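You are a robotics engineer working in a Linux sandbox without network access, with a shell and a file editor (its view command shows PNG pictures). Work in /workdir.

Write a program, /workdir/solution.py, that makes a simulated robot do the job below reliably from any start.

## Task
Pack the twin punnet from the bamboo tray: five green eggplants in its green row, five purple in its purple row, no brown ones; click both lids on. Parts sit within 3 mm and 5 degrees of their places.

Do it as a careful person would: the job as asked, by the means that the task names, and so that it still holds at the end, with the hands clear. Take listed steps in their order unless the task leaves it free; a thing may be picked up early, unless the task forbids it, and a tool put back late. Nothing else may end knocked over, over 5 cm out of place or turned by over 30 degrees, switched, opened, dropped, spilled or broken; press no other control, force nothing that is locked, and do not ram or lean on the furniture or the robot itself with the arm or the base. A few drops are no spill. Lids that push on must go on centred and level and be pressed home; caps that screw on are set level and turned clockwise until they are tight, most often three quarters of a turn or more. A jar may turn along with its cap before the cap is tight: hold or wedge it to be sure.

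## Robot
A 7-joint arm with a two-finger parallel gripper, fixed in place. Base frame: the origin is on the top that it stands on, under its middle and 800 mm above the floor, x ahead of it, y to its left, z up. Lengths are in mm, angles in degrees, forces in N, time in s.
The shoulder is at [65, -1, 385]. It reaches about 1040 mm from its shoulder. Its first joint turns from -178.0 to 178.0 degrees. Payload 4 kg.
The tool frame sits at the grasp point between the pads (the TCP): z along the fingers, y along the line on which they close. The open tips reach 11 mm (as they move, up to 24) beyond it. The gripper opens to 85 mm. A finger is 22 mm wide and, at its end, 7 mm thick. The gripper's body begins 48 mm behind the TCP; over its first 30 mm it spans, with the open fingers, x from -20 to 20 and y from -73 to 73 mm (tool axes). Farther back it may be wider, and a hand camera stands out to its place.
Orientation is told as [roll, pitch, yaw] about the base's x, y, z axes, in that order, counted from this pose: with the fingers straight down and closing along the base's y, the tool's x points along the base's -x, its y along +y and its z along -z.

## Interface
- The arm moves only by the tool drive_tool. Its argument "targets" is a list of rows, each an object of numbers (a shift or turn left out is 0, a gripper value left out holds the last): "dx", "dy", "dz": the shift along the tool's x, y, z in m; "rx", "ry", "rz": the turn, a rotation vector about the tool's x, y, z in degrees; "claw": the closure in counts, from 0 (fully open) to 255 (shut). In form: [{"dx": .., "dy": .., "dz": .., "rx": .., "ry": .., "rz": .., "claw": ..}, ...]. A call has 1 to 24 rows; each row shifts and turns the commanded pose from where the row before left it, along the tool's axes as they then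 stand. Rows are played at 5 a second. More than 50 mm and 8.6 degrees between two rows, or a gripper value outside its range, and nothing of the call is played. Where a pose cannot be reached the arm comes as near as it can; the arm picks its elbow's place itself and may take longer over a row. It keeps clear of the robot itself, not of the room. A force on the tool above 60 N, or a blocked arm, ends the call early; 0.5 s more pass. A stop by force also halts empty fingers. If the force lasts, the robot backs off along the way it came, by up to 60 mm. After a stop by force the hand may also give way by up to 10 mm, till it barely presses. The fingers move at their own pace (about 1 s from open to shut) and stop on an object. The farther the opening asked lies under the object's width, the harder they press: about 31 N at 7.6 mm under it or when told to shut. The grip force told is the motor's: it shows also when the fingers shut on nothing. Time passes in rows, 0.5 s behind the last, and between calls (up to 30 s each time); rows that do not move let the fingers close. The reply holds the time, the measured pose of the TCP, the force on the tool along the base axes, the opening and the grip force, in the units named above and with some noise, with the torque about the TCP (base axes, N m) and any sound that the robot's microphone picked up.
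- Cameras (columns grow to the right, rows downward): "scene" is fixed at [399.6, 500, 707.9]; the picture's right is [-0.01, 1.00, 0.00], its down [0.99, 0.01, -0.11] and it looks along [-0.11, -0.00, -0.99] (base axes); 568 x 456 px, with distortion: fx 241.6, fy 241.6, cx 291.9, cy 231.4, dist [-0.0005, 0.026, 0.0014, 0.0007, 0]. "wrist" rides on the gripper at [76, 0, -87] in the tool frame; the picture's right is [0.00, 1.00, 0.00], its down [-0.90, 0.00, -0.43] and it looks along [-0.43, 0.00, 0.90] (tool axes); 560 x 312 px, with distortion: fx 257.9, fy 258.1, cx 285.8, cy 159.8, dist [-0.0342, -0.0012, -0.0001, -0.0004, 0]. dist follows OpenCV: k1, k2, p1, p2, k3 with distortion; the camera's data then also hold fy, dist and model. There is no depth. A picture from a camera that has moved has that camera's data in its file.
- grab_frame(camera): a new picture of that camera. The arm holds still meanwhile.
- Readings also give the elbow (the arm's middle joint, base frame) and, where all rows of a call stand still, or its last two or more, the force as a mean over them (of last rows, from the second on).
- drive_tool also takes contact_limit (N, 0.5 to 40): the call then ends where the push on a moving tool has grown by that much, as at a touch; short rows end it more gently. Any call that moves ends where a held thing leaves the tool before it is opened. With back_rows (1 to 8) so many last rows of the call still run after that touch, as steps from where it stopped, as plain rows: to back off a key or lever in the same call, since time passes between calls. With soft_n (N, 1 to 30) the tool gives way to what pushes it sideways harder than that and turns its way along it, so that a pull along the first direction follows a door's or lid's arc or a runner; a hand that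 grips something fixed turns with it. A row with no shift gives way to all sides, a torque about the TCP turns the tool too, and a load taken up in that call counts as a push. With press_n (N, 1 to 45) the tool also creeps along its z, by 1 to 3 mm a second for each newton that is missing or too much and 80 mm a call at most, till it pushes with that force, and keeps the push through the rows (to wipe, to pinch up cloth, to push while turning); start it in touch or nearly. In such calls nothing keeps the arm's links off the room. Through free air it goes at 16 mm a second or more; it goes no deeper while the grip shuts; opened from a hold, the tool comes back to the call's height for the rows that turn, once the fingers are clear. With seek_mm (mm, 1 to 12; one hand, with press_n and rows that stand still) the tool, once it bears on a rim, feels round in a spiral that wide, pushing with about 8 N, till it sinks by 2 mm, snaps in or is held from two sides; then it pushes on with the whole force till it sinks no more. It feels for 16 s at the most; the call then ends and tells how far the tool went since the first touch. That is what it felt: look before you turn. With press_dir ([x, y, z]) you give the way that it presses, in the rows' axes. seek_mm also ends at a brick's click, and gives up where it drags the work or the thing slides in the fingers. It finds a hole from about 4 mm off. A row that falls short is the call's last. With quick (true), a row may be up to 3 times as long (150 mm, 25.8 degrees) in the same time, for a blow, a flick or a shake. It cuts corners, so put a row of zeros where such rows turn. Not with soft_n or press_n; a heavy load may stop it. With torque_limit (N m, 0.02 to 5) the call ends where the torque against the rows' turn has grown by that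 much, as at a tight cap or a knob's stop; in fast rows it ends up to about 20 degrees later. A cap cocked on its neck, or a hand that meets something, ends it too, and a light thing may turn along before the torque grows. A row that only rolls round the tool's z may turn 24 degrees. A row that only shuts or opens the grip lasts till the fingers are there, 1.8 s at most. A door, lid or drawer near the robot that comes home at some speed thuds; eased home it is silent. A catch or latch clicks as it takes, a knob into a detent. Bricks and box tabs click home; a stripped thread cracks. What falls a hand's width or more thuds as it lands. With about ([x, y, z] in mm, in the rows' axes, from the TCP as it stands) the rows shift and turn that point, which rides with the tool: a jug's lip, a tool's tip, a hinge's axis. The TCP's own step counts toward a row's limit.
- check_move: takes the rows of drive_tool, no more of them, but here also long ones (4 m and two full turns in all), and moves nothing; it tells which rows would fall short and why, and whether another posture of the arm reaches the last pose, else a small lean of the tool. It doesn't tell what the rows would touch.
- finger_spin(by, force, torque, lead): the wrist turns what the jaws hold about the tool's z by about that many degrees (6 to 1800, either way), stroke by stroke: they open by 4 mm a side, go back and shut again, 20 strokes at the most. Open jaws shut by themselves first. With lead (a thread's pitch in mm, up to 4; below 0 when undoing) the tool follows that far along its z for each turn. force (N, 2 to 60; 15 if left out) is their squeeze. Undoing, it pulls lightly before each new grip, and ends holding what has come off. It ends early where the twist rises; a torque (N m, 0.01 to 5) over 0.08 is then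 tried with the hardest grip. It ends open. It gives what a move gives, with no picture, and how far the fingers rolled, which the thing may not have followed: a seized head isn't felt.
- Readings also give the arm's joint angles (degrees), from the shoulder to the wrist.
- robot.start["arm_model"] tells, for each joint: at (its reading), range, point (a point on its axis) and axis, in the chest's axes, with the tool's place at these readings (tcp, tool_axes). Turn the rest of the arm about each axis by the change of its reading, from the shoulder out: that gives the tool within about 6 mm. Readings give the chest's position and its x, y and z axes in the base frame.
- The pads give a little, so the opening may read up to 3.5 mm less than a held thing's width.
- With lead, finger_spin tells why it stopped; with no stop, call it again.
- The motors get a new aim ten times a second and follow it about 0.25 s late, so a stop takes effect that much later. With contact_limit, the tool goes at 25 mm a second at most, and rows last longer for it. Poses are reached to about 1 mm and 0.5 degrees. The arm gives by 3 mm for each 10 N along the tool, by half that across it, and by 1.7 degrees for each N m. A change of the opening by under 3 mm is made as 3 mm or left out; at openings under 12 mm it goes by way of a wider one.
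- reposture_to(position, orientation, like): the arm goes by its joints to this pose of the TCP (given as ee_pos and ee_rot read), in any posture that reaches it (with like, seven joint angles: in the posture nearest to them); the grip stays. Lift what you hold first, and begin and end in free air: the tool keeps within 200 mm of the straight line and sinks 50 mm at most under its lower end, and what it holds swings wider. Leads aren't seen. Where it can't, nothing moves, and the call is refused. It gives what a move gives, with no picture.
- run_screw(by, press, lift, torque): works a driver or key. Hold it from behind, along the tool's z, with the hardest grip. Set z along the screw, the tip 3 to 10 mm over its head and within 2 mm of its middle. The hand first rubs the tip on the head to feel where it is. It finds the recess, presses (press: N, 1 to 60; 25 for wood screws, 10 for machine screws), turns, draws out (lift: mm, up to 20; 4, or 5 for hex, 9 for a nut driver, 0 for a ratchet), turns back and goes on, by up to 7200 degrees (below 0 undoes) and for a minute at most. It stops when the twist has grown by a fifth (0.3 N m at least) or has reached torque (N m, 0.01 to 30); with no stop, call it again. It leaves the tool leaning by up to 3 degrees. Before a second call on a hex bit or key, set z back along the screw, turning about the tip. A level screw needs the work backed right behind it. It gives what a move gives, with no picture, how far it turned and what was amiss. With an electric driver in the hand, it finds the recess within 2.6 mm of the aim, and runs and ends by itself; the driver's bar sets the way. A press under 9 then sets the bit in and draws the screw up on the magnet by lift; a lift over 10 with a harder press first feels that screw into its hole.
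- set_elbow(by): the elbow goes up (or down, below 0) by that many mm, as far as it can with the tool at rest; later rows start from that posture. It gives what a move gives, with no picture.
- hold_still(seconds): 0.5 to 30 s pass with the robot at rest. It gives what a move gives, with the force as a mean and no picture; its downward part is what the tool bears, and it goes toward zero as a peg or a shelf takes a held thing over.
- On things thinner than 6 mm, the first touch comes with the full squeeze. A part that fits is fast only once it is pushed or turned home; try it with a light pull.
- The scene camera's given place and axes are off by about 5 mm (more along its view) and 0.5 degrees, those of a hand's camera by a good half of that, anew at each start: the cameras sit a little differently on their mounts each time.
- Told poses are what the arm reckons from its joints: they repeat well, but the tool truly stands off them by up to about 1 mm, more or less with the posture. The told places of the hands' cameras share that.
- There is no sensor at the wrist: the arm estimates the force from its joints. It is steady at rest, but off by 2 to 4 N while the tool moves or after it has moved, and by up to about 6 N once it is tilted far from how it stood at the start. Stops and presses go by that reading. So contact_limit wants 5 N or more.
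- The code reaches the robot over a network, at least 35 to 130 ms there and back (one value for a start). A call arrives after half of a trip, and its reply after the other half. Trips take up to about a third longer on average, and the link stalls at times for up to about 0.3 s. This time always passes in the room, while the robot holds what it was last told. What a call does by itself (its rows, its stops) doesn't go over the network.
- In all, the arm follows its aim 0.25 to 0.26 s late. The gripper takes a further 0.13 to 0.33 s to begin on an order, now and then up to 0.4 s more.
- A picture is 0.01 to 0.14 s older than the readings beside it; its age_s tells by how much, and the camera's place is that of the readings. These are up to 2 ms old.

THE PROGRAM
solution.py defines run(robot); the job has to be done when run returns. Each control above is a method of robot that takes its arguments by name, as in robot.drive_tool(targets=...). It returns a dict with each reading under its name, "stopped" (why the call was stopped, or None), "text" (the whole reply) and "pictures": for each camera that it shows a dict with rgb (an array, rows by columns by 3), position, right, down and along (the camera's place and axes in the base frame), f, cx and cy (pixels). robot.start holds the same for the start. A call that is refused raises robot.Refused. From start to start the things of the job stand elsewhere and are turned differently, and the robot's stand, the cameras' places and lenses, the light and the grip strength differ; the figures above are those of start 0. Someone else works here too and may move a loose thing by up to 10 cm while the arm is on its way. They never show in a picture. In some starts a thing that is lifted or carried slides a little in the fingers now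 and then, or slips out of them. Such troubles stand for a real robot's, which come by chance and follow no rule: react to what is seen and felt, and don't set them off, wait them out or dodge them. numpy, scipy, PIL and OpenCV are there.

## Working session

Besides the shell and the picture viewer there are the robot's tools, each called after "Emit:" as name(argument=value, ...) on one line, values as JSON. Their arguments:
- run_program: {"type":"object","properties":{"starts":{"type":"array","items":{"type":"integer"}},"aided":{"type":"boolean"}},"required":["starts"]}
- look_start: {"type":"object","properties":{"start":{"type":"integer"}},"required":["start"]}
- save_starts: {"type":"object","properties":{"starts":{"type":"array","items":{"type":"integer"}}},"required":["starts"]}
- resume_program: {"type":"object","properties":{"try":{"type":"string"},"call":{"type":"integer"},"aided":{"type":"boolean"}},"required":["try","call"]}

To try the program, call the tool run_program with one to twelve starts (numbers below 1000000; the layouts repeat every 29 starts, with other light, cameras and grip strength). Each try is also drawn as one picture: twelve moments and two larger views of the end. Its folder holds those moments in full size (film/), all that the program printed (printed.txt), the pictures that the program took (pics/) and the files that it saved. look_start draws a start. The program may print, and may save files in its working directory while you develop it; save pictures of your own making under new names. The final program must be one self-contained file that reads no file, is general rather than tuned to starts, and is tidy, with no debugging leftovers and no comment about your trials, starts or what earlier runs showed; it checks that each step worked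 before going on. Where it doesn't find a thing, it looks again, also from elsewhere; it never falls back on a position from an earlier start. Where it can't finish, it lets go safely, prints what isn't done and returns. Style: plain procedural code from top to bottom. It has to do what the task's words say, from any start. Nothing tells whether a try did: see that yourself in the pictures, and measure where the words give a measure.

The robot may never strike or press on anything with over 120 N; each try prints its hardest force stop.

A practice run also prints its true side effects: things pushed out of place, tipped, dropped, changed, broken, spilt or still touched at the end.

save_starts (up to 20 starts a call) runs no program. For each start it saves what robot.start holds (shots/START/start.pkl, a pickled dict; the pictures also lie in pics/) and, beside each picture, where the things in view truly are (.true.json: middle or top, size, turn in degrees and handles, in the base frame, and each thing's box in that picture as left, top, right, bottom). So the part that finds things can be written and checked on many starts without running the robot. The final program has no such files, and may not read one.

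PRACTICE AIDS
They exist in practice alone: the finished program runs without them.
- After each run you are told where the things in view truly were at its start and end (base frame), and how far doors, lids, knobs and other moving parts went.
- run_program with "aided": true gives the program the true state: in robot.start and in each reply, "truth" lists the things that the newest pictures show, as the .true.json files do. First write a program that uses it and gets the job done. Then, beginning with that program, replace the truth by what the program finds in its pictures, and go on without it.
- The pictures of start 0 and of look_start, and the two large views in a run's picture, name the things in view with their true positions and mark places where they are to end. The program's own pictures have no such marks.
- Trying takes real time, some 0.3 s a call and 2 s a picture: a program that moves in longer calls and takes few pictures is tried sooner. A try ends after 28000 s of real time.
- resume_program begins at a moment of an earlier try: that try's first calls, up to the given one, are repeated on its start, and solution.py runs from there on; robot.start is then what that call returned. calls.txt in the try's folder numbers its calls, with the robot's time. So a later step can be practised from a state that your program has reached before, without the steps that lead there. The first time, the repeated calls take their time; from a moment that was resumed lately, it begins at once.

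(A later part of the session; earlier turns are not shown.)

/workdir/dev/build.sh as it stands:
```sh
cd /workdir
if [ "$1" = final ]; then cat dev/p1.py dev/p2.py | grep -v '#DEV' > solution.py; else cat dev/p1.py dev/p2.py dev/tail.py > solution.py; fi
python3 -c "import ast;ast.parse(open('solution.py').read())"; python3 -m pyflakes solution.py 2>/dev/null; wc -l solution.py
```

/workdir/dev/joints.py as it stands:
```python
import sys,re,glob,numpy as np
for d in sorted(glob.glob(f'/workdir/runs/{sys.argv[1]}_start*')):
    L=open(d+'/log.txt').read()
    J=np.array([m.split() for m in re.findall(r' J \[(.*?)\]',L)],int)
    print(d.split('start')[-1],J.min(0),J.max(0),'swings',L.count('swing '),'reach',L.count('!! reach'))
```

Emit:
run_program(starts=[155,158,159,160,161,162,163,164], aided=true)

```text
start 155: the program ran to its end; ended at 368 s after 318 calls; force stops 0; side effects: none; picture: runs/030_start155/film.png
truly, at the start (base frame, mm): trimmed eggplant middle [506.0, 623.0, 24.0], turned 15.0 degrees; trimmed eggplant middle [469.0, 583.0, 24.0], turned 154.0 degrees; trimmed eggplant middle [432.0, 539.0, 24.0], turned -20.0 degrees; trimmed eggplant middle [514.0, 544.0, 24.0], turned 49.0 degrees; trimmed eggplant middle [475.0, 501.0, 24.0], turned 41.0 degrees; trimmed eggplant middle [599.0, 546.0, 24.0], turned -100.0 degrees; trimmed eggplant middle [559.0, 504.0, 24.0], turned -47.0 degrees; trimmed eggplant middle [519.0, 457.0, 24.0], turned 127.0 degrees; trimmed eggplant middle [600.0, 465.0, 24.0], turned -160.0 degrees; trimmed eggplant middle [562.0, 423.0, 24.0], turned -134.0 degrees; punnet lid middle [297.0, 295.0, 21.0], turned -137.0 degrees; punnet lid middle [202.0, 228.0, 21.0], turned -128.0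 degrees; twin punnet middle [379.0, 403.0, 18.0], turned -135.0 degrees
truly, at the end (base frame, mm): trimmed eggplant middle [341.0, 485.0, 31.0], turned 96.0 degrees; trimmed eggplant middle [356.0, 382.0, 31.0], turned 154.0 degrees; trimmed eggplant middle [460.0, 364.0, 31.0], turned -20.0 degrees; trimmed eggplant middle [325.0, 411.0, 31.0], turned 49.0 degrees; trimmed eggplant middle [430.0, 395.0, 31.0], turned 41.0 degrees; trimmed eggplant middle [295.0, 441.0, 31.0], turned -11.0 degrees; trimmed eggplant middle [399.0, 426.0, 31.0], turned -47.0 degrees; trimmed eggplant middle [417.0, 320.0, 31.0], turned 126.0 degrees; trimmed eggplant middle [369.0, 456.0, 31.0], turned -160.0 degrees; trimmed eggplant middle [385.0, 351.0, 31.0], turned -134.0 degrees; punnet lid middle [400.0, 425.0, 39.0], turned -135.0 degrees; punnet lid middle [357.0, 381.0, 39.0], turned -135.0 degrees; twin punnet middle [379.0, 403.0, 18.0], turned -135.0 degrees; bamboo tray middle [536.0, 522.0, 8.0], turned -132.0 degrees; spoiled eggplant middle [554.0, 587.0, 24.0], turned 148.0 degrees; spoiled eggplant middle [639.0, 507.0, 24.0], turned 177.0 degrees
truly, parts that move: scale needle turns from -60 (shut) to 410 (open) degrees: -0 at the start, -0 to -0 on the way, -0 at the end

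start 158: the program ran to its end; ended at 477 s after 401 calls; force stops 0; side effects: none; picture: runs/030_start158/film.png
truly, at the start (base frame, mm): trimmed eggplant middle [561.0, 568.0, 24.0], turned 15.0 degrees; trimmed eggplant middle [524.0, 527.0, 24.0], turned 155.0 degrees; trimmed eggplant middle [488.0, 483.0, 24.0], turned -19.0 degrees; trimmed eggplant middle [569.0, 489.0, 24.0], turned 50.0 degrees; trimmed eggplant middle [531.0, 446.0, 24.0], turned 42.0 degrees; trimmed eggplant middle [655.0, 492.0, 24.0], turned -100.0 degrees; trimmed eggplant middle [615.0, 450.0, 24.0], turned -46.0 degrees; trimmed eggplant middle [576.0, 402.0, 24.0], turned 127.0 degrees; trimmed eggplant middle [656.0, 411.0, 24.0], turned -160.0 degrees; trimmed eggplant middle [619.0, 368.0, 24.0], turned -134.0 degrees; punnet lid middle [325.0, 282.0, 21.0], turned -131.0 degrees; punnet lid middle [217.0, 215.0, 21.0], turned -111.0 degrees; twin punnet middle [414.0, 368.0, 18.0], turned -135.0 degrees; scale needle middle [644.0, -50.0, 94.0], turned to -0.0 degrees (shut -60.0, open 410.0); scale bowl middle [693.0, -99.0, 212.0], turned -135.0 degrees; dial scale cradle middle [693.0, -99.0, 185.0], slid to -0.0 (shut -2.0, open 16.0)
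truly, at the end (base frame, mm): trimmed eggplant middle [377.0, 450.0, 31.0], turned 102.0 degrees; trimmed eggplant middle [393.0, 346.0, 31.0], turned 155.0 degrees; trimmed eggplant middle [497.0, 329.0, 31.0], turned -19.0 degrees; trimmed eggplant middle [363.0, 376.0, 31.0], turned 58.0 degrees; trimmed eggplant middle [468.0, 360.0, 31.0], turned 42.0 degrees; trimmed eggplant middle [331.0, 407.0, 31.0], turned -4.0 degrees; trimmed eggplant middle [437.0, 391.0, 31.0], turned -47.0 degrees; trimmed eggplant middle [453.0, 286.0, 31.0], turned 127.0 degrees; trimmed eggplant middle [408.0, 421.0, 31.0], turned -60.0 degrees; trimmed eggplant middle [422.0, 316.0, 31.0], turned -133.0 degrees; punnet lid middle [437.0, 390.0, 39.0], turned -135.0 degrees; punnet lid middle [393.0, 346.0, 39.0], turned -135.0 degrees; twin punnet middle [415.0, 368.0, 18.0], turned -135.0 degrees; bamboo tray middle [592.0, 468.0, 8.0], turned -131.0 degrees; spoiled eggplant middle [609.0, 532.0, 24.0], turned 148.0 degrees; spoiled eggplant middle [695.0, 454.0, 24.0], turned 177.0 degrees
truly, parts that move: scale needle turns from -60 (shut) to 410 (open) degrees: -0 at the start, -0 to -0 on the way, -0 at the end; dial scale cradle slides from -2 (shut) to 16 (open) mm: -0 at the start, -0 to -0 on the way, -0 at the end

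start 159: the program ran to its end; ended at 414 s after 349 calls; force stops 0; side effects: none; picture: runs/030_start159/film.png
truly, at the start (base frame, mm): trimmed eggplant middle [776.0, 120.0, 24.0], turned -36.0 degrees; trimmed eggplant middle [721.0, 123.0, 24.0], turned 104.0 degrees; trimmed eggplant middle [664.0, 124.0, 24.0], turned -71.0 degrees; trimmed eggplant middle [720.0, 64.0, 24.0], turned -2.0 degrees; trimmed eggplant middle [662.0, 67.0, 24.0], turned -10.0 degrees; trimmed eggplant middle [774.0, -1.0, 24.0], turned -151.0 degrees; trimmed eggplant middle [717.0, 4.0, 24.0], turned -98.0 degrees; trimmed eggplant middle [655.0, 5.0, 24.0], turned 76.0 degrees; trimmed eggplant middle [712.0, -52.0, 24.0], turned 149.0 degrees; trimmed eggplant middle [655.0, -50.0, 24.0], turned 175.0 degrees; punnet lid middle [365.0, 95.0, 21.0], turned -180.0 degrees; punnet lid middle [250.0, 31.0, 21.0], turned 180.0 degrees; scale bowl middle [370.0, -460.0, 212.0], turned -180.0 degrees; dial scale middle [370.0, -459.0, 83.0], turned -180.0 degrees; zero screw middle [288.0, -460.0, 110.0], turned to 0.0 degrees (shut -150.0, open 150.0); red carrier bag middle [665.0, -377.0, 22.0]
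truly, at the end (base frame, mm): trimmed eggplant middle [534.0, 152.0, 31.0], turned 44.0 degrees; trimmed eggplant middle [474.0, 110.0, 31.0], turned 103.0 degrees; trimmed eggplant middle [534.0, 25.0, 31.0], turned -71.0 degrees; trimmed eggplant middle [472.0, 68.0, 31.0], turned -2.0 degrees; trimmed eggplant middle [534.0, -19.0, 31.0], turned -9.0 degrees; trimmed eggplant middle [472.0, 152.0, 31.0], turned -151.0 degrees; trimmed eggplant middle [535.0, 111.0, 31.0], turned -98.0 degrees; trimmed eggplant middle [472.0, -17.0, 31.0], turned 75.0 degrees; trimmed eggplant middle [534.0, 68.0, 31.0], turned 149.0 degrees; trimmed eggplant middle [472.0, 25.0, 31.0], turned 175.0 degrees; punnet lid middle [535.0, 68.0, 39.0], turned -180.0 degrees; punnet lid middle [473.0, 68.0, 39.0], turned -180.0 degrees; twin punnet middle [504.0, 68.0, 18.0], turned -180.0 degrees; bamboo tray middle [716.0, 33.0, 8.0], turned 177.0 degrees; spoiled eggplant middle [777.0, 60.0, 24.0], turned 97.0 degrees; spoiled eggplant middle [770.0, -57.0, 24.0], turned 126.0 degrees
truly, parts that move: zero screw turns from -150 (shut) to 150 (open) degrees: 0 at the start, 0 to 0 on the way, 0 at the end; top left drawer unit drawer slides from 0 (shut) to 393 (open) mm: 0 at the start, 0 to 0 on the way, 0 at the end; top right drawer unit drawer slides from 0 (shut) to 393 (open) mm: 0 at the start, 0 to 0 on the way, 0 at the end

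start 160: the program ran to its end; ended at 383 s after 330 calls; force stops 0; side effects: none; picture: runs/030_start160/film.png
truly, at the start (base frame, mm): trimmed eggplant middle [527.0, 545.0, 24.0], turned 11.0 degrees; trimmed eggplant middle [487.0, 506.0, 24.0], turned 151.0 degrees; trimmed eggplant middle [448.0, 465.0, 24.0], turned -23.0 degrees; trimmed eggplant middle [530.0, 465.0, 24.0], turned 46.0 degrees; trimmed eggplant middle [489.0, 424.0, 24.0], turned 38.0 degrees; trimmed eggplant middle [616.0, 462.0, 24.0], turned -103.0 degrees; trimmed eggplant middle [573.0, 423.0, 24.0], turned -50.0 degrees; trimmed eggplant middle [530.0, 378.0, 24.0], turned 124.0 degrees; trimmed eggplant middle [611.0, 382.0, 24.0], turned -164.0 degrees; trimmed eggplant middle [571.0, 341.0, 24.0], turned -137.0 degrees; punnet lid middle [296.0, 227.0, 21.0], turned -137.0 degrees; punnet lid middle [213.0, 180.0, 21.0], turned -135.0 degrees; twin punnet middle [379.0, 332.0, 18.0], turned -135.0 degrees
truly, at the end (base frame, mm): trimmed eggplant middle [339.0, 414.0, 31.0], turned 98.0 degrees; trimmed eggplant middle [356.0, 311.0, 31.0], turned 151.0 degrees; trimmed eggplant middle [460.0, 294.0, 31.0], turned -23.0 degrees; trimmed eggplant middle [325.0, 341.0, 31.0], turned 46.0 degrees; trimmed eggplant middle [430.0, 325.0, 31.0], turned 38.0 degrees; trimmed eggplant middle [295.0, 370.0, 31.0], turned -8.0 degrees; trimmed eggplant middle [369.0, 384.0, 31.0], turned -50.0 degrees; trimmed eggplant middle [416.0, 251.0, 31.0], turned 123.0 degrees; trimmed eggplant middle [399.0, 355.0, 31.0], turned -163.0 degrees; trimmed eggplant middle [385.0, 281.0, 31.0], turned -137.0 degrees; punnet lid middle [400.0, 354.0, 39.0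], turned -135.0 degrees; punnet lid middle [356.0, 310.0, 39.0], turned -135.0 degrees; twin punnet middle [378.0, 332.0, 18.0], turned -135.0 degrees; bamboo tray middle [551.0, 442.0, 8.0], turned -135.0 degrees; spoiled eggplant middle [572.0, 505.0, 24.0], turned 144.0 degrees; spoiled eggplant middle [653.0, 421.0, 24.0], turned 173.0 degrees
truly, parts that move: scale needle turns from -60 (shut) to 410 (open) degrees: -0 at the start, -0 to -0 on the way, -0 at the end

start 161: the program ran to its end; ended at 397 s after 346 calls; force stops 0; side effects: none; picture: runs/030_start161/film.png
truly, at the start (base frame, mm): trimmed eggplant middle [761.0, 74.0, 24.0], turned -31.0 degrees; trimmed eggplant middle [706.0, 72.0, 24.0], turned 109.0 degrees; trimmed eggplant middle [649.0, 68.0, 24.0], turned -66.0 degrees; trimmed eggplant middle [710.0, 13.0, 24.0], turned 3.0 degrees; trimmed eggplant middle [652.0, 11.0, 24.0], turned -5.0 degrees; trimmed eggplant middle [770.0, -47.0, 24.0], turned -146.0 degrees; trimmed eggplant middle [712.0, -47.0, 24.0], turned -93.0 degrees; trimmed eggplant middle [651.0, -51.0, 24.0], turned 81.0 degrees; trimmed eggplant middle [713.0, -103.0, 24.0], turned 154.0 degrees; trimmed eggplant middle [656.0, -106.0, 24.0], turned 180.0 degrees; punnet lid middle [364.0, -81.0, 21.0], turned -180.0 degrees; punnet lid middle [265.0, -37.0, 21.0], turned -176.0 degrees; twin punnet middle [503.0, -33.0, 18.0], turned 180.0 degrees; bamboo tray middle [709.0, -18.0, 8.0], turned -178.0 degrees; spoiled eggplant middle [768.0, 14.0, 24.0], turned 102.0 degrees; spoiled eggplant middle [770.0, -103.0, 24.0], turned 131.0 degrees
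truly, at the end (base frame, mm): trimmed eggplant middle [534.0, 51.0, 31.0], turned -30.0 degrees; trimmed eggplant middle [473.0, -32.0, 31.0], turned 110.0 degrees; trimmed eggplant middle [535.0, -119.0, 31.0], turned -66.0 degrees; trimmed eggplant middle [473.0, 9.0, 31.0], turned 3.0 degrees; trimmed eggplant middle [536.0, -75.0, 31.0], turned -5.0 degrees; trimmed eggplant middle [472.0, 52.0, 31.0], turned -146.0 degrees; trimmed eggplant middle [535.0, -32.0, 31.0], turned -93.0 degrees; trimmed eggplant middle [472.0, -118.0, 31.0], turned 81.0 degrees; trimmed eggplant middle [536.0, 10.0, 31.0], turned 154.0 degrees; trimmed eggplant middle [474.0, -74.0, 31.0], turned 180.0 degrees; punnet lid middle [535.0, -33.0, 39.0], turned -180.0 degrees; punnet lid middle [473.0, -33.0, 39.0], turned 180.0 degrees; twin punnet middle [504.0, -33.0, 18.0], turned 180.0 degrees; bamboo tray middle [709.0, -18.0, 8.0], turned -178.0 degrees; spoiled eggplant middle [768.0, 14.0, 24.0], turned 102.0 degrees; spoiled eggplant middle [770.0, -103.0, 24.0], turned 131.0 degrees

start 162: the program ran to its end; ended at 366 s after 323 calls; force stops 0; side effects: none; picture: runs/030_start162/film.png
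truly, at the start (base frame, mm): trimmed eggplant middle [494.0, 526.0, 24.0], turned 11.0 degrees; trimmed eggplant middle [454.0, 488.0, 24.0], turned 150.0 degrees; trimmed eggplant middle [414.0, 448.0, 24.0], turned -24.0 degrees; trimmed eggplant middle [496.0, 447.0, 24.0], turned 45.0 degrees; trimmed eggplant middle [455.0, 407.0, 24.0], turned 37.0 degrees; trimmed eggplant middle [582.0, 442.0, 24.0], turned -104.0 degrees; trimmed eggplant middle [538.0, 404.0, 24.0], turned -51.0 degrees; trimmed eggplant middle [495.0, 360.0, 24.0], turned 123.0 degrees; trimmed eggplant middle [576.0, 362.0, 24.0], turned -164.0 degrees; trimmed eggplant middle [536.0, 322.0, 24.0], turned -138.0 degrees; punnet lid middle [259.0, 211.0, 21.0], turned -139.0 degrees; punnet lid middle [206.0, 86.0, 21.0], turned -112.0 degrees; twin punnet middle [344.0, 297.0, 18.0], turned -135.0 degrees; scale needle middle [573.0, -120.0, 94.0], turned to -0.0 degrees (shut -60.0, open 410.0); scale bowl middle [622.0, -170.0, 212.0], turned -135.0 degrees; dial scale cradle middle [622.0, -170.0, 185.0], slid to -0.0 (shut -2.0, open 16.0)
truly, at the end (base frame, mm): trimmed eggplant middle [305.0, 379.0, 31.0], turned 11.0 degrees; trimmed eggplant middle [321.0, 276.0, 31.0], turned 151.0 degrees; trimmed eggplant middle [396.0, 289.0, 31.0], turned -24.0 degrees; trimmed eggplant middle [290.0, 305.0, 31.0], turned 45.0 degrees; trimmed eggplant middle [426.0, 259.0, 31.0], turned 37.0 degrees; trimmed eggplant middle [261.0, 336.0, 31.0], turned -105.0 degrees; trimmed eggplant middle [335.0, 350.0, 31.0], turned -51.0 degrees; trimmed eggplant middle [381.0, 215.0, 31.0], turned 122.0 degrees; trimmed eggplant middle [366.0, 320.0, 31.0], turned -164.0 degrees; trimmed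 eggplant middle [352.0, 246.0, 31.0], turned -138.0 degrees; punnet lid middle [366.0, 320.0, 39.0], turned -135.0 degrees; punnet lid middle [322.0, 276.0, 39.0], turned -135.0 degrees; twin punnet middle [344.0, 298.0, 18.0], turned -135.0 degrees; bamboo tray middle [516.0, 424.0, 8.0], turned -136.0 degrees; spoiled eggplant middle [539.0, 486.0, 24.0], turned 144.0 degrees; spoiled eggplant middle [619.0, 401.0, 24.0], turned 173.0 degrees
truly, parts that move: scale needle turns from -60 (shut) to 410 (open) degrees: -0 at the start, -0 to -0 on the way, -0 at the end; dial scale cradle slides from -2 (shut) to 16 (open) mm: -0 at the start, -0 to -0 on the way, -0 at the end

start 163: the program ran to its end; ended at 364 s after 323 calls; force stops 0; side effects: none; picture: runs/030_start163/film.png
truly, at the start (base frame, mm): trimmed eggplant middle [433.0, 543.0, 24.0], turned 11.0 degrees; trimmed eggplant middle [393.0, 505.0, 24.0], turned 151.0 degrees; trimmed eggplant middle [354.0, 464.0, 24.0], turned -23.0 degrees; trimmed eggplant middle [436.0, 464.0, 24.0], turned 46.0 degrees; trimmed eggplant middle [395.0, 423.0, 24.0], turned 38.0 degrees; trimmed eggplant middle [522.0, 461.0, 24.0], turned -103.0 degrees; trimmed eggplant middle [479.0, 422.0, 24.0], turned -50.0 degrees; trimmed eggplant middle [436.0, 377.0, 24.0], turned 124.0 degrees; trimmed eggplant middle [517.0, 380.0, 24.0], turned -164.0 degrees; trimmed eggplant middle [477.0, 340.0, 24.0], turned -137.0 degrees; punnet lid middle [249.0, 211.0, 21.0], turned -141.0 degrees; punnet lid middle [219.0, 116.0, 21.0], turned -136.0 degrees; scale needle middle [573.0, -120.0, 94.0], turned to -0.0 degrees (shut -60.0, open 410.0); twin punnet middle [344.0, 297.0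, 18.0], turned -135.0 degrees; scale bowl middle [622.0, -170.0, 212.0], turned -135.0 degrees; red carrier bag middle [773.0, 98.0, 22.0]
truly, at the end (base frame, mm): trimmed eggplant middle [306.0, 379.0, 31.0], turned 12.0 degrees; trimmed eggplant middle [322.0, 276.0, 31.0], turned 152.0 degrees; trimmed eggplant middle [427.0, 259.0, 31.0], turned -24.0 degrees; trimmed eggplant middle [292.0, 306.0, 31.0], turned 45.0 degrees; trimmed eggplant middle [396.0, 289.0, 31.0], turned 37.0 degrees; trimmed eggplant middle [261.0, 336.0, 31.0], turned -106.0 degrees; trimmed eggplant middle [336.0, 350.0, 31.0], turned -50.0 degrees; trimmed eggplant middle [381.0, 217.0, 31.0], turned 123.0 degrees; trimmed eggplant middle [366.0, 319.0, 31.0], turned -164.0 degrees; trimmed eggplant middle [352.0, 247.0, 31.0], turned -138.0 degrees; punnet lid middle [366.0, 320.0, 39.0], turned -135.0 degrees; punnet lid middle [322.0, 276.0, 39.0], turned -135.0 degrees; twin punnet middle [344.0, 298.0, 18.0], turned -135.0 degrees; bamboo tray middle [457.0, 441.0, 8.0], turned -135.0 degrees; spoiled eggplant middle [478.0, 504.0, 24.0], turned 144.0 degrees; spoiled eggplant middle [559.0, 420.0, 24.0], turned 173.0 degrees
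truly, parts that move: scale needle turns from -60 (shut) to 410 (open) degrees: -0 at the start, -0 to -0 on the way, -0 at the end

start 164: the program ran to its end; ended at 394 s after 328 calls; force stops 0; side effects: none; picture: runs/030_start164/film.png
truly, at the start (base frame, mm): trimmed eggplant middle [506.0, 542.0, 24.0], turned 15.0 degrees; trimmed eggplant middle [469.0, 501.0, 24.0], turned 155.0 degrees; trimmed eggplant middle [433.0, 457.0, 24.0], turned -19.0 degrees; trimmed eggplant middle [514.0, 463.0, 24.0], turned 50.0 degrees; trimmed eggplant middle [476.0, 420.0, 24.0], turned 42.0 degrees; trimmed eggplant middle [600.0, 466.0, 24.0], turned -99.0 degrees; trimmed eggplant middle [560.0, 424.0, 24.0], turned -46.0 degrees; trimmed eggplant middle [521.0, 377.0, 24.0], turned 128.0 degrees; trimmed eggplant middle [601.0, 386.0, 24.0], turned -160.0 degrees; trimmed eggplant middle [564.0, 342.0, 24.0], turned -133.0 degrees; punnet lid middle [268.0, 255.0, 21.0], turned -132.0 degrees; punnet lid middle [240.0, 142.0, 21.0], turned -128.0 degrees; twin punnet middle [379.0, 332.0, 18.0], turned -135.0 degrees; bamboo tray middle [537.0, 442.0, 8.0], turned -131.0 degrees; spoiled eggplant middle [554.0, 506.0, 24.0], turned 148.0 degrees; spoiled eggplant middle [640.0, 428.0, 24.0], turned 177.0 degrees
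truly, at the end (base frame, mm): trimmed eggplant middle [341.0, 413.0, 31.0], turned 16.0 degrees; trimmed eggplant middle [358.0, 312.0, 31.0], turned 155.0 degrees; trimmed eggplant middle [460.0, 294.0, 31.0], turned -19.0 degrees; trimmed eggplant middle [328.0, 340.0, 31.0], turned 49.0 degrees; trimmed eggplant middle [432.0, 324.0, 31.0], turned 42.0 degrees; trimmed eggplant middle [296.0, 369.0, 31.0], turned -99.0 degrees; trimmed eggplant middle [401.0, 354.0, 31.0], turned -47.0 degrees; trimmed eggplant middle [418.0, 250.0, 31.0], turned 127.0 degrees; trimmed eggplant middle [370.0, 384.0, 31.0], turned -160.0 degrees; trimmed eggplant middle [387.0, 280.0, 31.0], turned -134.0 degrees; punnet lid middle [401.0, 355.0, 39.0], turned -135.0 degrees; punnet lid middle [358.0, 311.0, 39.0], turned -135.0 degrees; twin punnet middle [379.0, 333.0, 18.0], turned -135.0 degrees; bamboo tray middle [537.0, 442.0, 8.0], turned -131.0 degrees; spoiled eggplant middle [554.0, 506.0, 24.0], turned 148.0 degrees; spoiled eggplant middle [640.0, 428.0, 24.0], turned 177.0 degrees
```

```bash
cd /workdir; python3 dev/sum.py 030; python3 dev/joints.py 030 | cut -d']' -f3 | tr '\n' ';'; grep -H "!! " runs/030*/log.txt | cut -c1-200 | head
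```

```text
155 eggs 10 grips 11 !! 0 lids U U held 4 ['snap', 'snap'] left 0  L1/39/0 L0/39/0 E10 2.2 t3 
158 eggs 10 grips 13 !! 1 lids U U (-90,5,0) U held 4 ['snap', 'snap'] left 0  L0/39/0 L0/39/0 E10 2.1 t3 
159 eggs 10 grips 11 !! 0 lids U (-270,25,0) U held 4 ['snap', 'snap'] left 0  L0/39/0 L0/39/0 E10 2.2 t3 
160 eggs 10 grips 10 !! 0 lids U (-90,20,0) U held 4 ['snap', 'snap'] left 0  L0/39/0 L0/39/0 E10 1.5 t3 
161 eggs 10 grips 11 !! 0 lids U (-90,20,0) U held 4 ['snap', 'snap'] left 1  L0/39/0 L0/39/0 E10 1.8 t3 
162 eggs 10 grips 10 !! 0 lids U (-90,20,0) U held 4 ['snap', 'snap'] left 0  L0/39/0 L0/39/0 E10 2.3 t3 
163 eggs 10 grips 10 !! 0 lids U (-90,25,0) U held 4 ['snap', 'snap'] left 1  L0/39/0 L0/39/0 E10 1.6 t3 
164 eggs 10 grips 10 !! 0 lids U (-90,15,0) U held 4 ['snap', 'snap'] left 0  L0/39/0 L1/39/0 E10 2.4 t3 
 swings 1 reach 0; swings 1 reach 0; swings 2 reach 0; swings 1 reach 0; swings 1 reach 0; swings 1 reach 0; swings 1 reach 0; swings 1 reach 0;runs/030_start158/log.txt:!! lid grip [51.5, 51.5, 56.8, 44.6, 50.8, 44.6, 50.5, 47.9, 45.5, 57.1, 47.2] 4.80
```

```bash
cd /workdir && sh dev/build.sh final && wc solution.py && grep -n -i "DEV\|log(\|pickle\|open(" solution.py; awk 'length>118' solution.py | wc -l; python3 -m pyflakes solution.py 2>/dev/null; python3 -c "import ast;ast.parse(open('solution.py').read())"
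```

```text
1090 solution.py
 1090  6129 48609 solution.py
123:    r, g, b = shades = np.log(cv2.GaussianBlur(rgb, (0, 0), 0.8) + 14.0).transpose(2, 0, 1)
454:    grey = np.log(view.rgb.sum(2) + 30)
0
```

```bash
cd /workdir && sed -n 1,480p solution.py
```

```text
"""Pack the twin punnet with five green and five purple eggplants and click both lids on.

Lengths are in mm, angles in degrees, forces in N. The table top is z = 0. In the punnet's
own frame x points across the rows, toward the green one, and y runs along them.
"""
from types import SimpleNamespace

import cv2
import numpy as np
from scipy.ndimage import gaussian_filter1d, map_coordinates
from scipy.optimize import least_squares, minimize
from scipy.spatial.transform import Rotation

UP = np.array([0.0, 0.0, 1.0])
CIRCLE = np.array([(np.cos(angle), np.sin(angle), 0.0) for angle in np.radians(np.arange(0, 360, 5))])
GREEN, PURPLE = 1, -1
COLOUR_NAME = {GREEN: "green", PURPLE: "purple"}

# The hand (in the tool's axes), the arm's reach and the plate that it stands on.
FINGERS_DOWN = np.diag([-1.0, 1.0, -1.0])
CAMERA_PLACE = np.array([76.2, 0.0, -86.2])
CAMERA_SLANT = 25.5
TIP_REACH = 22.7
FINGERTIPS = np.array([(x, y, TIP_REACH) for x in (-11, 11) for y in (-23.5, 23.5)])
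WRIST_LENGTH = 309.5
SHOULDER = np.array([60.0, 0.0, 385.0])
WRIST_NEAREST, WRIST_FARTHEST = 250.0, 718.0
OPEN = 85.0
ABOVE_THINGS = 100.0
STAND_PLATE = np.array([(-95.0, -145.0, 55.0), (115.0, 205.0, 92.0)])
HAND_HULL = np.array([(x * half_x, y * half_y, z) for x in (-1, 1) for y in (-1, 0, 1) for half_x, half_y, z in
                      ((11, 42, 20), (11, 44, 0), (14, 56, -15), (20, 66, -32), (20, 73, -48), (45, 73, -78))]
                     + [(100, y, -80) for y in (-45, 0, 45)], float)
OPEN_FINGERS_IN_PICTURE = (
    [(163, 192), (196, 192), (198, 240), (165, 312), (0, 312), (0, 285), (105, 258)],
    [(375, 192), (408, 192), (465, 258), (560, 285), (560, 312), (405, 312), (372, 240)])

# The punnet and the wooden frame that holds it.
FRAME_OUTER, FRAME_INNER, FRAME_TOP = (70.2, 123.8), (60.6, 114.8), 15.2
ROW_OFFSET, CELL_PITCH = 31.0, 42.5

# An eggplant: its radius and the height of its body's middle where it can stand.
EGG_RADIUS = 16.4
EGG_ON_TABLE, EGG_ON_TRAY, EGG_IN_CELL, EGG_ON_PUNNET = 18.0, 23.0, 30.0, 36.0
EGG_OPENING, EGG_GRIP, EGG_IN_HAND = 48.0, 28.0, 21.0

# A lid, with the sticker in the middle of its top.
LID_WIDTH, LID_HEIGHT, LID_SEATED_TOP = 52.8, 41.0, 59.0
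STICKER_RADIUS = 18.2
LID_OPENING, LID_TIGHT_OPENING, LID_TOUCH, LID_GRIP = 68.0, 56.0, 51.5, 48.0
LID_GRIP_DEPTH = 10.0


# ---------------------------------------------------------------- geometry

def turn(axis, degrees):
    return Rotation.from_euler(axis, degrees, degrees=True).as_matrix()


def spin(vector):
    return Rotation.from_rotvec(vector, degrees=True).as_matrix()


def wrap(angle, period=360.0):
    return (angle + period / 2) % period - period / 2


def unit(vector):
    return vector / np.linalg.norm(vector, axis=-1, keepdims=True)


def at_height(point, z):
    return np.array([point[0], point[1], z], float)


def apart(a, b):
    return float(np.hypot(a[0] - b[0], a[1] - b[1]))


def tilt_of(axis):
    return np.degrees(np.arccos(np.clip(axis[2], -1, 1)))


def bearing(point):
    """The direction of a point as seen from the shoulder."""
    return np.degrees(np.arctan2(point[1] - SHOULDER[1], point[0] - SHOULDER[0]))


def placed(pose, points):
    """Points of a thing that stands at pose = (x, y, yaw), in the base frame."""
    return np.asarray(points, float) @ turn("z", pose[2]).T + at_height(pose, 0.0)


def relative(pose, points):
    """Points of the base frame, in the frame of a thing at pose = (x, y, yaw)."""
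    return (np.asarray(points, float) - at_height(pose, 0.0)) @ turn("z", pose[2])


def meeting_point(origins, rays):
    """Where rays come closest, and by how much they miss that point."""
    across = [np.eye(3) - np.outer(ray, ray) for ray in rays]
    point = np.linalg.solve(sum(across), sum(a @ origin for a, origin in zip(across, origins)))
    return point, max(np.linalg.norm(a @ (point - origin)) for a, origin in zip(across, origins))


def grid(xs, ys, z=0.0):
    x, y = np.meshgrid(xs, ys)
    return np.stack([x, y, np.full(x.shape, float(z))], -1)


# ---------------------------------------------------------------- cameras

def make_view(picture, mount=np.zeros(6), fingers_open=False):
    """A picture with its camera, corrected by the mount's shift and turn."""
    u, _, v = np.linalg.svd(np.array([picture["right"], picture["down"], picture["along"]]).T)
    rgb = np.asarray(picture["rgb"], np.float32)
    free = np.ones(rgb.shape[:2], np.uint8)
    if fingers_open:
        cv2.fillPoly(free, [np.array(outline) for outline in OPEN_FINGERS_IN_PICTURE], 0)
        free = cv2.erode(free, np.ones((21, 21), np.uint8))
    lens = np.array([[picture["f"], 0, picture["cx"]],
                     [0, picture.get("fy", picture["f"]), picture["cy"]], [0, 0, 1.0]])
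    r, g, b = shades = np.log(cv2.GaussianBlur(rgb, (0, 0), 0.8) + 14.0).transpose(2, 0, 1)
    tints = {GREEN: np.minimum(g - r, g - b), PURPLE: np.minimum(b - g, r - g + 0.15),
             "yellow": np.minimum(r, g) - b - 3 * np.maximum(np.abs(r - g - 0.05) - 0.08, 0)}
    view = SimpleNamespace(rgb=rgb, shades=shades, tints=tints, free=free.astype(np.float32), lens=lens,
                           dist=np.array(picture.get("dist", np.zeros(5)), float),
                           told_axes=u @ v, told_place=np.array(picture["position"], float))
    return remount(view, mount)


def remount(view, mount):
    view.axes = view.told_axes @ spin(mount[3:])
    view.place = view.told_place + view.told_axes @ mount[:3]
    return view


def project(view, points):
    """Pixels of points; what lies behind or far beside the camera comes out off the picture."""
    q = (points - view.place) @ view.axes
    depth = np.maximum(q[..., 2], 1e-3)
    x, y = np.clip(q[..., 0] / depth, -2, 2), np.clip(q[..., 1] / depth, -2, 2)
    k1, k2, p1, p2, k3 = view.dist
    r2 = x * x + y * y
    gain = np.maximum(1 + r2 * (k1 + r2 * (k2 + r2 * k3)), 0.7)
    bent = np.stack([x * gain + 2 * p1 * x * y + p2 * (r2 + 2 * x * x),
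                     y * gain + p1 * (r2 + 2 * y * y) + 2 * p2 * x * y], -1)
    return bent * view.lens.diagonal()[:2] + view.lens[:2, 2]


def ray_of(view, pixel):
    flat = cv2.undistortPoints(np.array([[pixel]], float), view.lens, view.dist).ravel()
    return unit(view.axes @ [flat[0], flat[1], 1.0])


def on_level(origin, ray, z):
    return origin + ray * (z - origin[2]) / min(ray[2], -1e-3)


def in_picture(view, point):
    return bool(np.all(np.abs(project(view, point) - view.lens[:2, 2]) < view.lens[:2, 2] - 35))


def sample(image, pixels, outside=0.0):
    return map_coordinates(image, [pixels[..., 1], pixels[..., 0]], order=1, cval=outside)


def peak_offset(values, index):
    """Where between the samples the peak at index lies, row by row."""
    rows = np.arange(len(values))
    a, b, c = values[rows, index - 1], values[rows, index], values[rows, index + 1]
    return np.clip(0.5 * (a - c) / np.minimum(a - 2 * b + c, -1e-9), -1, 1)


# ---------------------------------------------------------------- seeing the punnet

def spot_punnet(view, centre, radius, cell=5.0):
    """The punnet's rough pose from its green and purple floors, and how well they match."""
    green, purple = (np.clip((view.tints[c] - 0.08) / 0.2, 0, 1) for c in (GREEN, PURPLE))
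    span = np.arange(-radius, radius + 1, cell)
    ground = grid(centre[0] + span, centre[1] + span, 19.0)
    pixels = project(view, ground)
    maps = [sample(image, pixels) for image in (green, purple)]
    patch = grid(*[np.arange(-140, 141, cell)] * 2)
    best_score, best = -1.0, None
    for yaw in range(0, 360, 6):
        local = relative((0, 0, yaw), patch)
        scores = []
        for colour, image in zip((GREEN, PURPLE), maps):
            across, along = np.abs(local[..., 0] - colour * ROW_OFFSET), np.abs(local[..., 1])
            bar = (across < 17) & (along < 102)
            rim = (across < 45) & (along < 130) & ~((across < 26) & (along < 110))
            scores.append(cv2.filter2D(image, -1, bar / bar.sum() - rim / rim.sum()))
        score = np.minimum(*scores)
        if score.max() > best_score:
            best_score = float(score.max())
            best = np.r_[ground.reshape(-1, 3)[score.argmax(), :2], yaw]

    floor = grid(np.linspace(-21, 21, 15), np.linspace(-106, 106, 40), 19.0)

    def mismatch(pose):
        return -sum(sample(image, project(view, placed(pose, floor + [c * ROW_OFFSET, 0, 0]))).mean()
                    for c, image in ((GREEN, green), (PURPLE, purple)))

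    simplex = np.vstack([best, best + 3 * np.eye(3)])
    pose = minimize(mismatch, best, method="Nelder-Mead",
                    options=dict(initial_simplex=simplex, xatol=0.1, fatol=1e-4)).x
    return pose, best_score


def frame_outline():
    """Points on the edges of the frame's top, their outward normals, and which are inner."""
    points, normals, inner = [], [], []
    for is_inner, (half_x, half_y) in enumerate((FRAME_OUTER, FRAME_INNER)):
        for side in (-1, 1):
            for y in np.linspace(6 - half_y, half_y - 6, 40):
                points.append((side * half_x, y, FRAME_TOP))
                normals.append((side, 0, 0))
            for x in np.linspace(6 - half_x, half_x - 6, 22):
                points.append((x, side * half_y, FRAME_TOP))
                normals.append((0, side, 0))
        inner += [bool(is_inner)] * (len(points) - len(inner))
    return np.array(points), np.array(normals, float), np.array(inner)


def frame_edges(view, pose, reach):
    """The frame's edges within reach pixels of where pose puts them."""
    points, normals, inner = frame_outline()
    world = placed(pose, points)
    outward = normals @ turn("z", pose[2]).T
    pixels = project(view, world)
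    along = unit(project(view, world + np.cross(outward, UP)) - pixels + 1e-9)
    across = np.stack([along[:, 1], -along[:, 0]], 1)
    across *= np.sign(((project(view, world + outward) - pixels) * across).sum(1))[:, None]
    steps = np.arange(-reach - 3, reach + 3.01, 0.25)
    lines = pixels[:, None] + steps[None, :, None] * across[:, None]

    def brightening(image):
        profile = sum(sample(image, lines + side * along[:, None]) for side in (-1.5, 0, 1.5)) / 3
        return 4 * gaussian_filter1d(profile, 3, axis=1, order=1)[:, 12:-12]

    red, blue = brightening(view.rgb[..., 0]), brightening(view.rgb[..., 2])
    slope = np.where(inner[:, None], red * (red > 1.15 * blue), blue * (blue > 1.15 * red))
    index = slope.argmax(1)
    inside = np.clip(index, 1, slope.shape[1] - 2)
    shift = steps[12:-12][inside] + 0.25 * peak_offset(slope, inside)
    sight = view.place - world
    facing = (sight * outward).sum(1) / sight[:, 2]
    good = (index == inside) & (slope.max(1) > 6) & (sample(view.free, lines).min(1) > 0.99)
    good &= np.where(inner, facing > -0.25, facing < -0.03)
    return points[good], (pixels + shift[:, None] * across)[good], across[good]


def fit_frame(views, pose):
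    """From views of several sides: the frame's pose, the camera's mount error and the edge points per view."""
    guess = np.r_[np.zeros(6), pose]
    for reach in (8, 8, 5, 3, 2, 2):
        edges = [frame_edges(remount(view, guess[:6]), guess[6:], reach) for view in views]

        def misses(x):
            out = [((project(remount(view, x[:6]), placed(x[6:], points)) - pixels) * across).sum(1)
                   for view, (points, pixels, across) in zip(views, edges)]
            return np.concatenate(out)

        def costs(x):
            scaled = misses(x) / max(0.4, reach / 6)
            return np.r_[np.sign(scaled) * np.sqrt(np.log1p(scaled ** 2)), x[:3] / 3, x[3:6] / 0.25]

        guess = least_squares(costs, guess).x
    support = np.mean([np.mean(np.abs(misses(guess)) < 0.7) * len(e[0]) for e in edges])
    return guess[6:], guess[:6], support


def frame_shift(view, pose):
    """How far from pose this one view shows the frame; what it shows beside it is off by the same."""
    shift = np.zeros(3)
    for reach in (5, 2):
        points, pixels, across = frame_edges(view, pose + at_height(shift, 0), reach)

        def misses(x):
            return np.r_[((project(view, placed(pose, points) + x) - pixels) * across).sum(1), 0.7 * x]

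        shift = least_squares(misses, shift, loss="cauchy", f_scale=0.5).x
    return at_height(shift, 0)


# ---------------------------------------------------------------- seeing eggplants

def outline_egg(view, middle, slack, colour=None):
    """Fit a ball's outline within slack mm of middle.

    With a colour, the outline is where that tint ends; without, it is any change of shade,
    as against a cell's floor. The calyx hides parts of it, so the fit is by vote.
    Returns the ray through the ball's middle and the share of the outline that shows.
    """
    if colour is None:
        images = view.shades
    else:
        images = [np.clip(view.tints[colour], -0.1 if colour == GREEN else -0.3, 0.35)]
    distance = np.linalg.norm(middle - view.place)
    ahead = (middle - view.place) / distance
    right = unit(np.cross(view.axes[:, 1], ahead))
    plane = np.array([right, np.cross(ahead, right)])
    spokes = CIRCLE[:, :2]
    edge = max(0.8, 1.2 * distance / view.lens[0, 0])

    def step(flat, way):
        inner, outer = (project(view, middle + (flat + side * edge * way) @ plane) for side in (-1, 1))
        return np.nan_to_num([sample(image, inner, np.nan) - sample(image, outer, np.nan)
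                              for image in images])

    def fall(flat):
        if colour is not None:
            return step(flat, spokes)[0]
        return (np.linalg.norm(step(flat, spokes), axis=0)
                - np.linalg.norm(step(flat, spokes[:, ::-1] * [1, -1]), axis=0))

    shifts = grid(*[np.arange(-slack, slack + 0.1, 0.75)] * 2)[..., :2].reshape(-1, 2)
    radii = EGG_RADIUS + np.array([-0.7, 0.0, 0.7])
    votes = [np.clip(fall(shifts[:, None] + radius * spokes), -0.05, 0.2).mean(1) for radius in radii]
    size, index = np.unravel_index(np.argmax(votes), (len(radii), len(shifts)))
    circle = np.r_[shifts[index], radii[size]]
    steps = np.arange(-2.5, 2.51, 0.25)
    for _ in range(2):
        falls = fall(circle[:2] + (circle[2] + steps)[:, None, None] * spokes).T
        falls = gaussian_filter1d(falls, 1.5, axis=1, mode="nearest")
        index = falls.argmax(1)
        inside = np.clip(index, 1, len(steps) - 2)
        good = (index == inside) & (falls.max(1) > 0.08)
        if good.sum() < 8:
            return ahead, 0.0
        lengths = circle[2] + steps[inside] + 0.25 * peak_offset(falls, inside)
        rim = (circle[:2] + lengths[:, None] * spokes)[good]

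        def misses(c):
            return np.r_[np.linalg.norm(rim - c[:2], axis=1) - c[2], 0.7 * (c[2] - EGG_RADIUS)]

        circle = least_squares(misses, circle, loss="cauchy", f_scale=0.6).x
    share = np.sum(np.abs(misses(circle)[:-1]) < 1.0) / len(spokes)
    return unit(middle + circle[:2] @ plane - view.place), share


def egg_axis(view, middle, colour):
    """The way an eggplant's stalk points, from the five-pointed calyx; and how well that matches."""
    sight = unit(view.place - middle)
    flat = grid(*[np.arange(-70, 71, 3.0)] * 2).reshape(-1, 3)
    facing = Rotation.align_vectors([sight], [UP])[0].as_matrix()
    skin = (spin(flat[np.linalg.norm(flat, axis=1) < 68]) @ UP) @ facing.T
    seen = sample(view.tints[colour], project(view, middle + EGG_RADIUS * skin))
    seen = np.clip(seen, *np.percentile(seen, (20, 65)))
    seen = unit(seen.mean() - seen)

    def misses(x):
        local = skin @ facing @ spin([x[0], x[1], 0])
        round_about = np.abs(wrap(np.degrees(np.arctan2(local[:, 1], local[:, 0])) - x[2], 72)) / 36
        edge = x[3] / (0.5 + 0.5 * round_about)
        star = np.tanh((edge - np.degrees(np.arccos(np.clip(local[:, 2], -1, 1)))) / 5)
        return np.r_[unit(star - star.mean() + 1e-9) - seen, (x[3] - 31) / 100]

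    x, y, z = unit(np.maximum(seen, 0) @ skin) @ facing
    starts = [np.r_[np.degrees(np.arctan2([-y, x], z)), twist, 31] for twist in (0, 18, 36, 54)]
    fit = min((least_squares(misses, start, max_nfev=25) for start in starts), key=lambda fit: fit.cost)
    return facing @ spin([*fit.x[:2], 0]) @ UP, 1 - fit.cost


def has_colour(view, middle, colour):
    """Tells whether the eggplant there is of this colour, however pale."""
    return np.median(sample(view.tints[colour], project(view, middle + 13 * CIRCLE))) > -0.12


def lies_on_bamboo(view, middle):
    warmth = view.shades[0] - view.shades[2]
    return np.median(sample(warmth, project(view, at_height(middle, 5) + 24 * CIRCLE))) > 0.3


def spot_eggs(view, centre, radius, colour, least_share):
    """Rays through the eggplants of this colour within radius of centre, if enough of their outline shows."""
    span = np.arange(-radius, radius + 1, 2.0)
    ground = grid(centre[0] + span, centre[1] + span, EGG_ON_TRAY)
    reach = np.linalg.norm(grid(*[np.arange(-28, 29, 2.0)] * 2), axis=-1)
    body, rim = reach < EGG_RADIUS + 1, (reach > EGG_RADIUS + 4) & (reach < 28)
    image = sample(np.clip((view.tints[colour] - 0.04) / 0.15, 0, 1), project(view, ground))
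    score = cv2.filter2D(image, -1, body / body.sum() - rim / rim.sum(), borderType=cv2.BORDER_CONSTANT)
    rays = []
    for _ in range(25):
        row, column = np.unravel_index(score.argmax(), score.shape)
        if score[row, column] < 0.1:
            break
        cv2.circle(score, (int(column), int(row)), 13, 0.0, -1)
        ray, share = outline_egg(view, ground[row, column], 6, colour)
        if share > least_share:
            rays.append(ray)
    return rays


# ---------------------------------------------------------------- seeing lids

def sticker_ink(points, blur):
    """How dark the sticker's print is at these points of it: a ring and five dots."""
    def within(distance, radius):
        return 0.5 + 0.5 * np.tanh((radius - distance) / blur)

    x, y = np.abs(points[:, 0]), np.abs(points[:, 1])
    radius = np.hypot(x, y)
    dot = np.hypot(np.maximum(x, y) - 6.85, np.minimum(x, y))
    return within(dot, 3.0) + within(radius, 1.9) + within(radius, 13.85) - within(radius, 12.55)


def fit_sticker(views, middle, axes, moves, squash=1.0):
    """Fit the sticker's print in these views, starting from its middle and its lid's axes.

    moves lists what may change, in the lid's axes: 0 to 2 shifts, 3 to 5 turns.
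    Returns the middle, the axes and how well the print matches, up to 1.
    """
    points = grid(*[np.arange(-16, 16.1, 0.5)] * 2).reshape(-1, 3)
    points = points[np.linalg.norm(points, axis=1) < 16]
    pixel = np.mean([np.linalg.norm(middle - view.place) / view.lens[0, 0] for view in views])

    def moved(x):
        change = np.zeros(6)
        change[moves] = x
        return middle + axes @ change[:3], axes @ spin(change[3:])

    def misses(x, images, ink):
        centre, turned = moved(x)
        world = centre + points * [squash, 1, 1] @ turned.T
        seen = np.array([sample(image, project(view, world)) for view, image in zip(views, images)])
        return (unit(seen.mean(1, keepdims=True) - seen + 1e-9) - ink).ravel()

    x = np.zeros(len(moves))
    for extra in (1.6, 0.7, 0.25):
        images = [cv2.GaussianBlur(view.rgb[..., 0], (0, 0), max(extra / pixel, 0.4)) for view in views]
        ink = sticker_ink(points, 1.15 * np.hypot(extra, pixel))
        ink = unit(ink - ink.mean())
        fit = least_squares(lambda x: misses(x - 100, images, ink), x + 100, diff_step=5e-4, max_nfev=40)
        x = fit.x - 100
    return *moved(x), 1 - fit.cost / len(views)


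def sticker_near(views, middle, axes, moves, squash=1.0):
    """Find a sticker within some cm of middle; gives its middle and its lid's axes, or None."""
    around = middle + grid(np.arange(-30, 31.0), np.arange(-45, 46.0)).reshape(-1, 3) @ axes.T
    yellow = sample(views[0].tints["yellow"], project(views[0], around))
    if np.sum(yellow > 0.3) < 150:
        return None
    patch = around[yellow > 0.62 * yellow.max()].mean(0)
    fits = [fit_sticker(views, start, axes, moves, squash) for start in (middle, patch)]
    middle, axes, match = max(fits, key=lambda fit: fit[2])
    return (middle, axes) if match > 0.7 else None


def wall_evidence(view, middle, yaw):
    """How clearly the long edges of a lid show if it lies across yaw."""
    grey = np.log(view.rgb.sum(2) + 30)
    total = 0.0
    for side in (-1, 1):
        for z in (middle[2], middle[2] - LID_HEIGHT):
            strip = grid(side * LID_WIDTH / 2 + np.arange(-4, 4.1, 0.5), np.arange(-104, 105, 4.0), z)
            pixels = project(view, placed((middle[0], middle[1], yaw), strip))
            seen = sample(view.free, pixels).min(1) > 0.99
            if seen.sum() > 12:
                profile = sample(grey, pixels[seen])
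                total += np.abs(np.median(profile[:, 4:] - profile[:, :-4], axis=0)).max()
    return total


def spot_stickers(view):
    """The lids' stickers in view, as (middle, yaw up to quarter turns)."""
    yellow = (view.tints["yellow"] > 0.52).astype(np.uint8)
    count, _, stats, _ = cv2.connectedComponentsWithStats(
        cv2.morphologyEx(yellow, cv2.MORPH_CLOSE, np.ones((7, 7), np.uint8)))
    found = []
    for left, top, width, height, _ in stats[1:count]:
        middle = on_level(view.place, ray_of(view, (left + (width - 1) / 2, top + (height - 1) / 2)), LID_HEIGHT)
        size = max(width, height) * ((middle - view.place) @ view.axes[:, 2]) / view.lens[0, 0]
        if not 0.6 < size / (2 * STICKER_RADIUS) < 1.7:
            continue
        fits = [fit_sticker([view], middle, turn("z", yaw), [0, 1, 2, 5]) for yaw in (0, 30, 60)]
        middle, axes, match = max(fits, key=lambda fit: fit[2])
        if match > 0.55:
```

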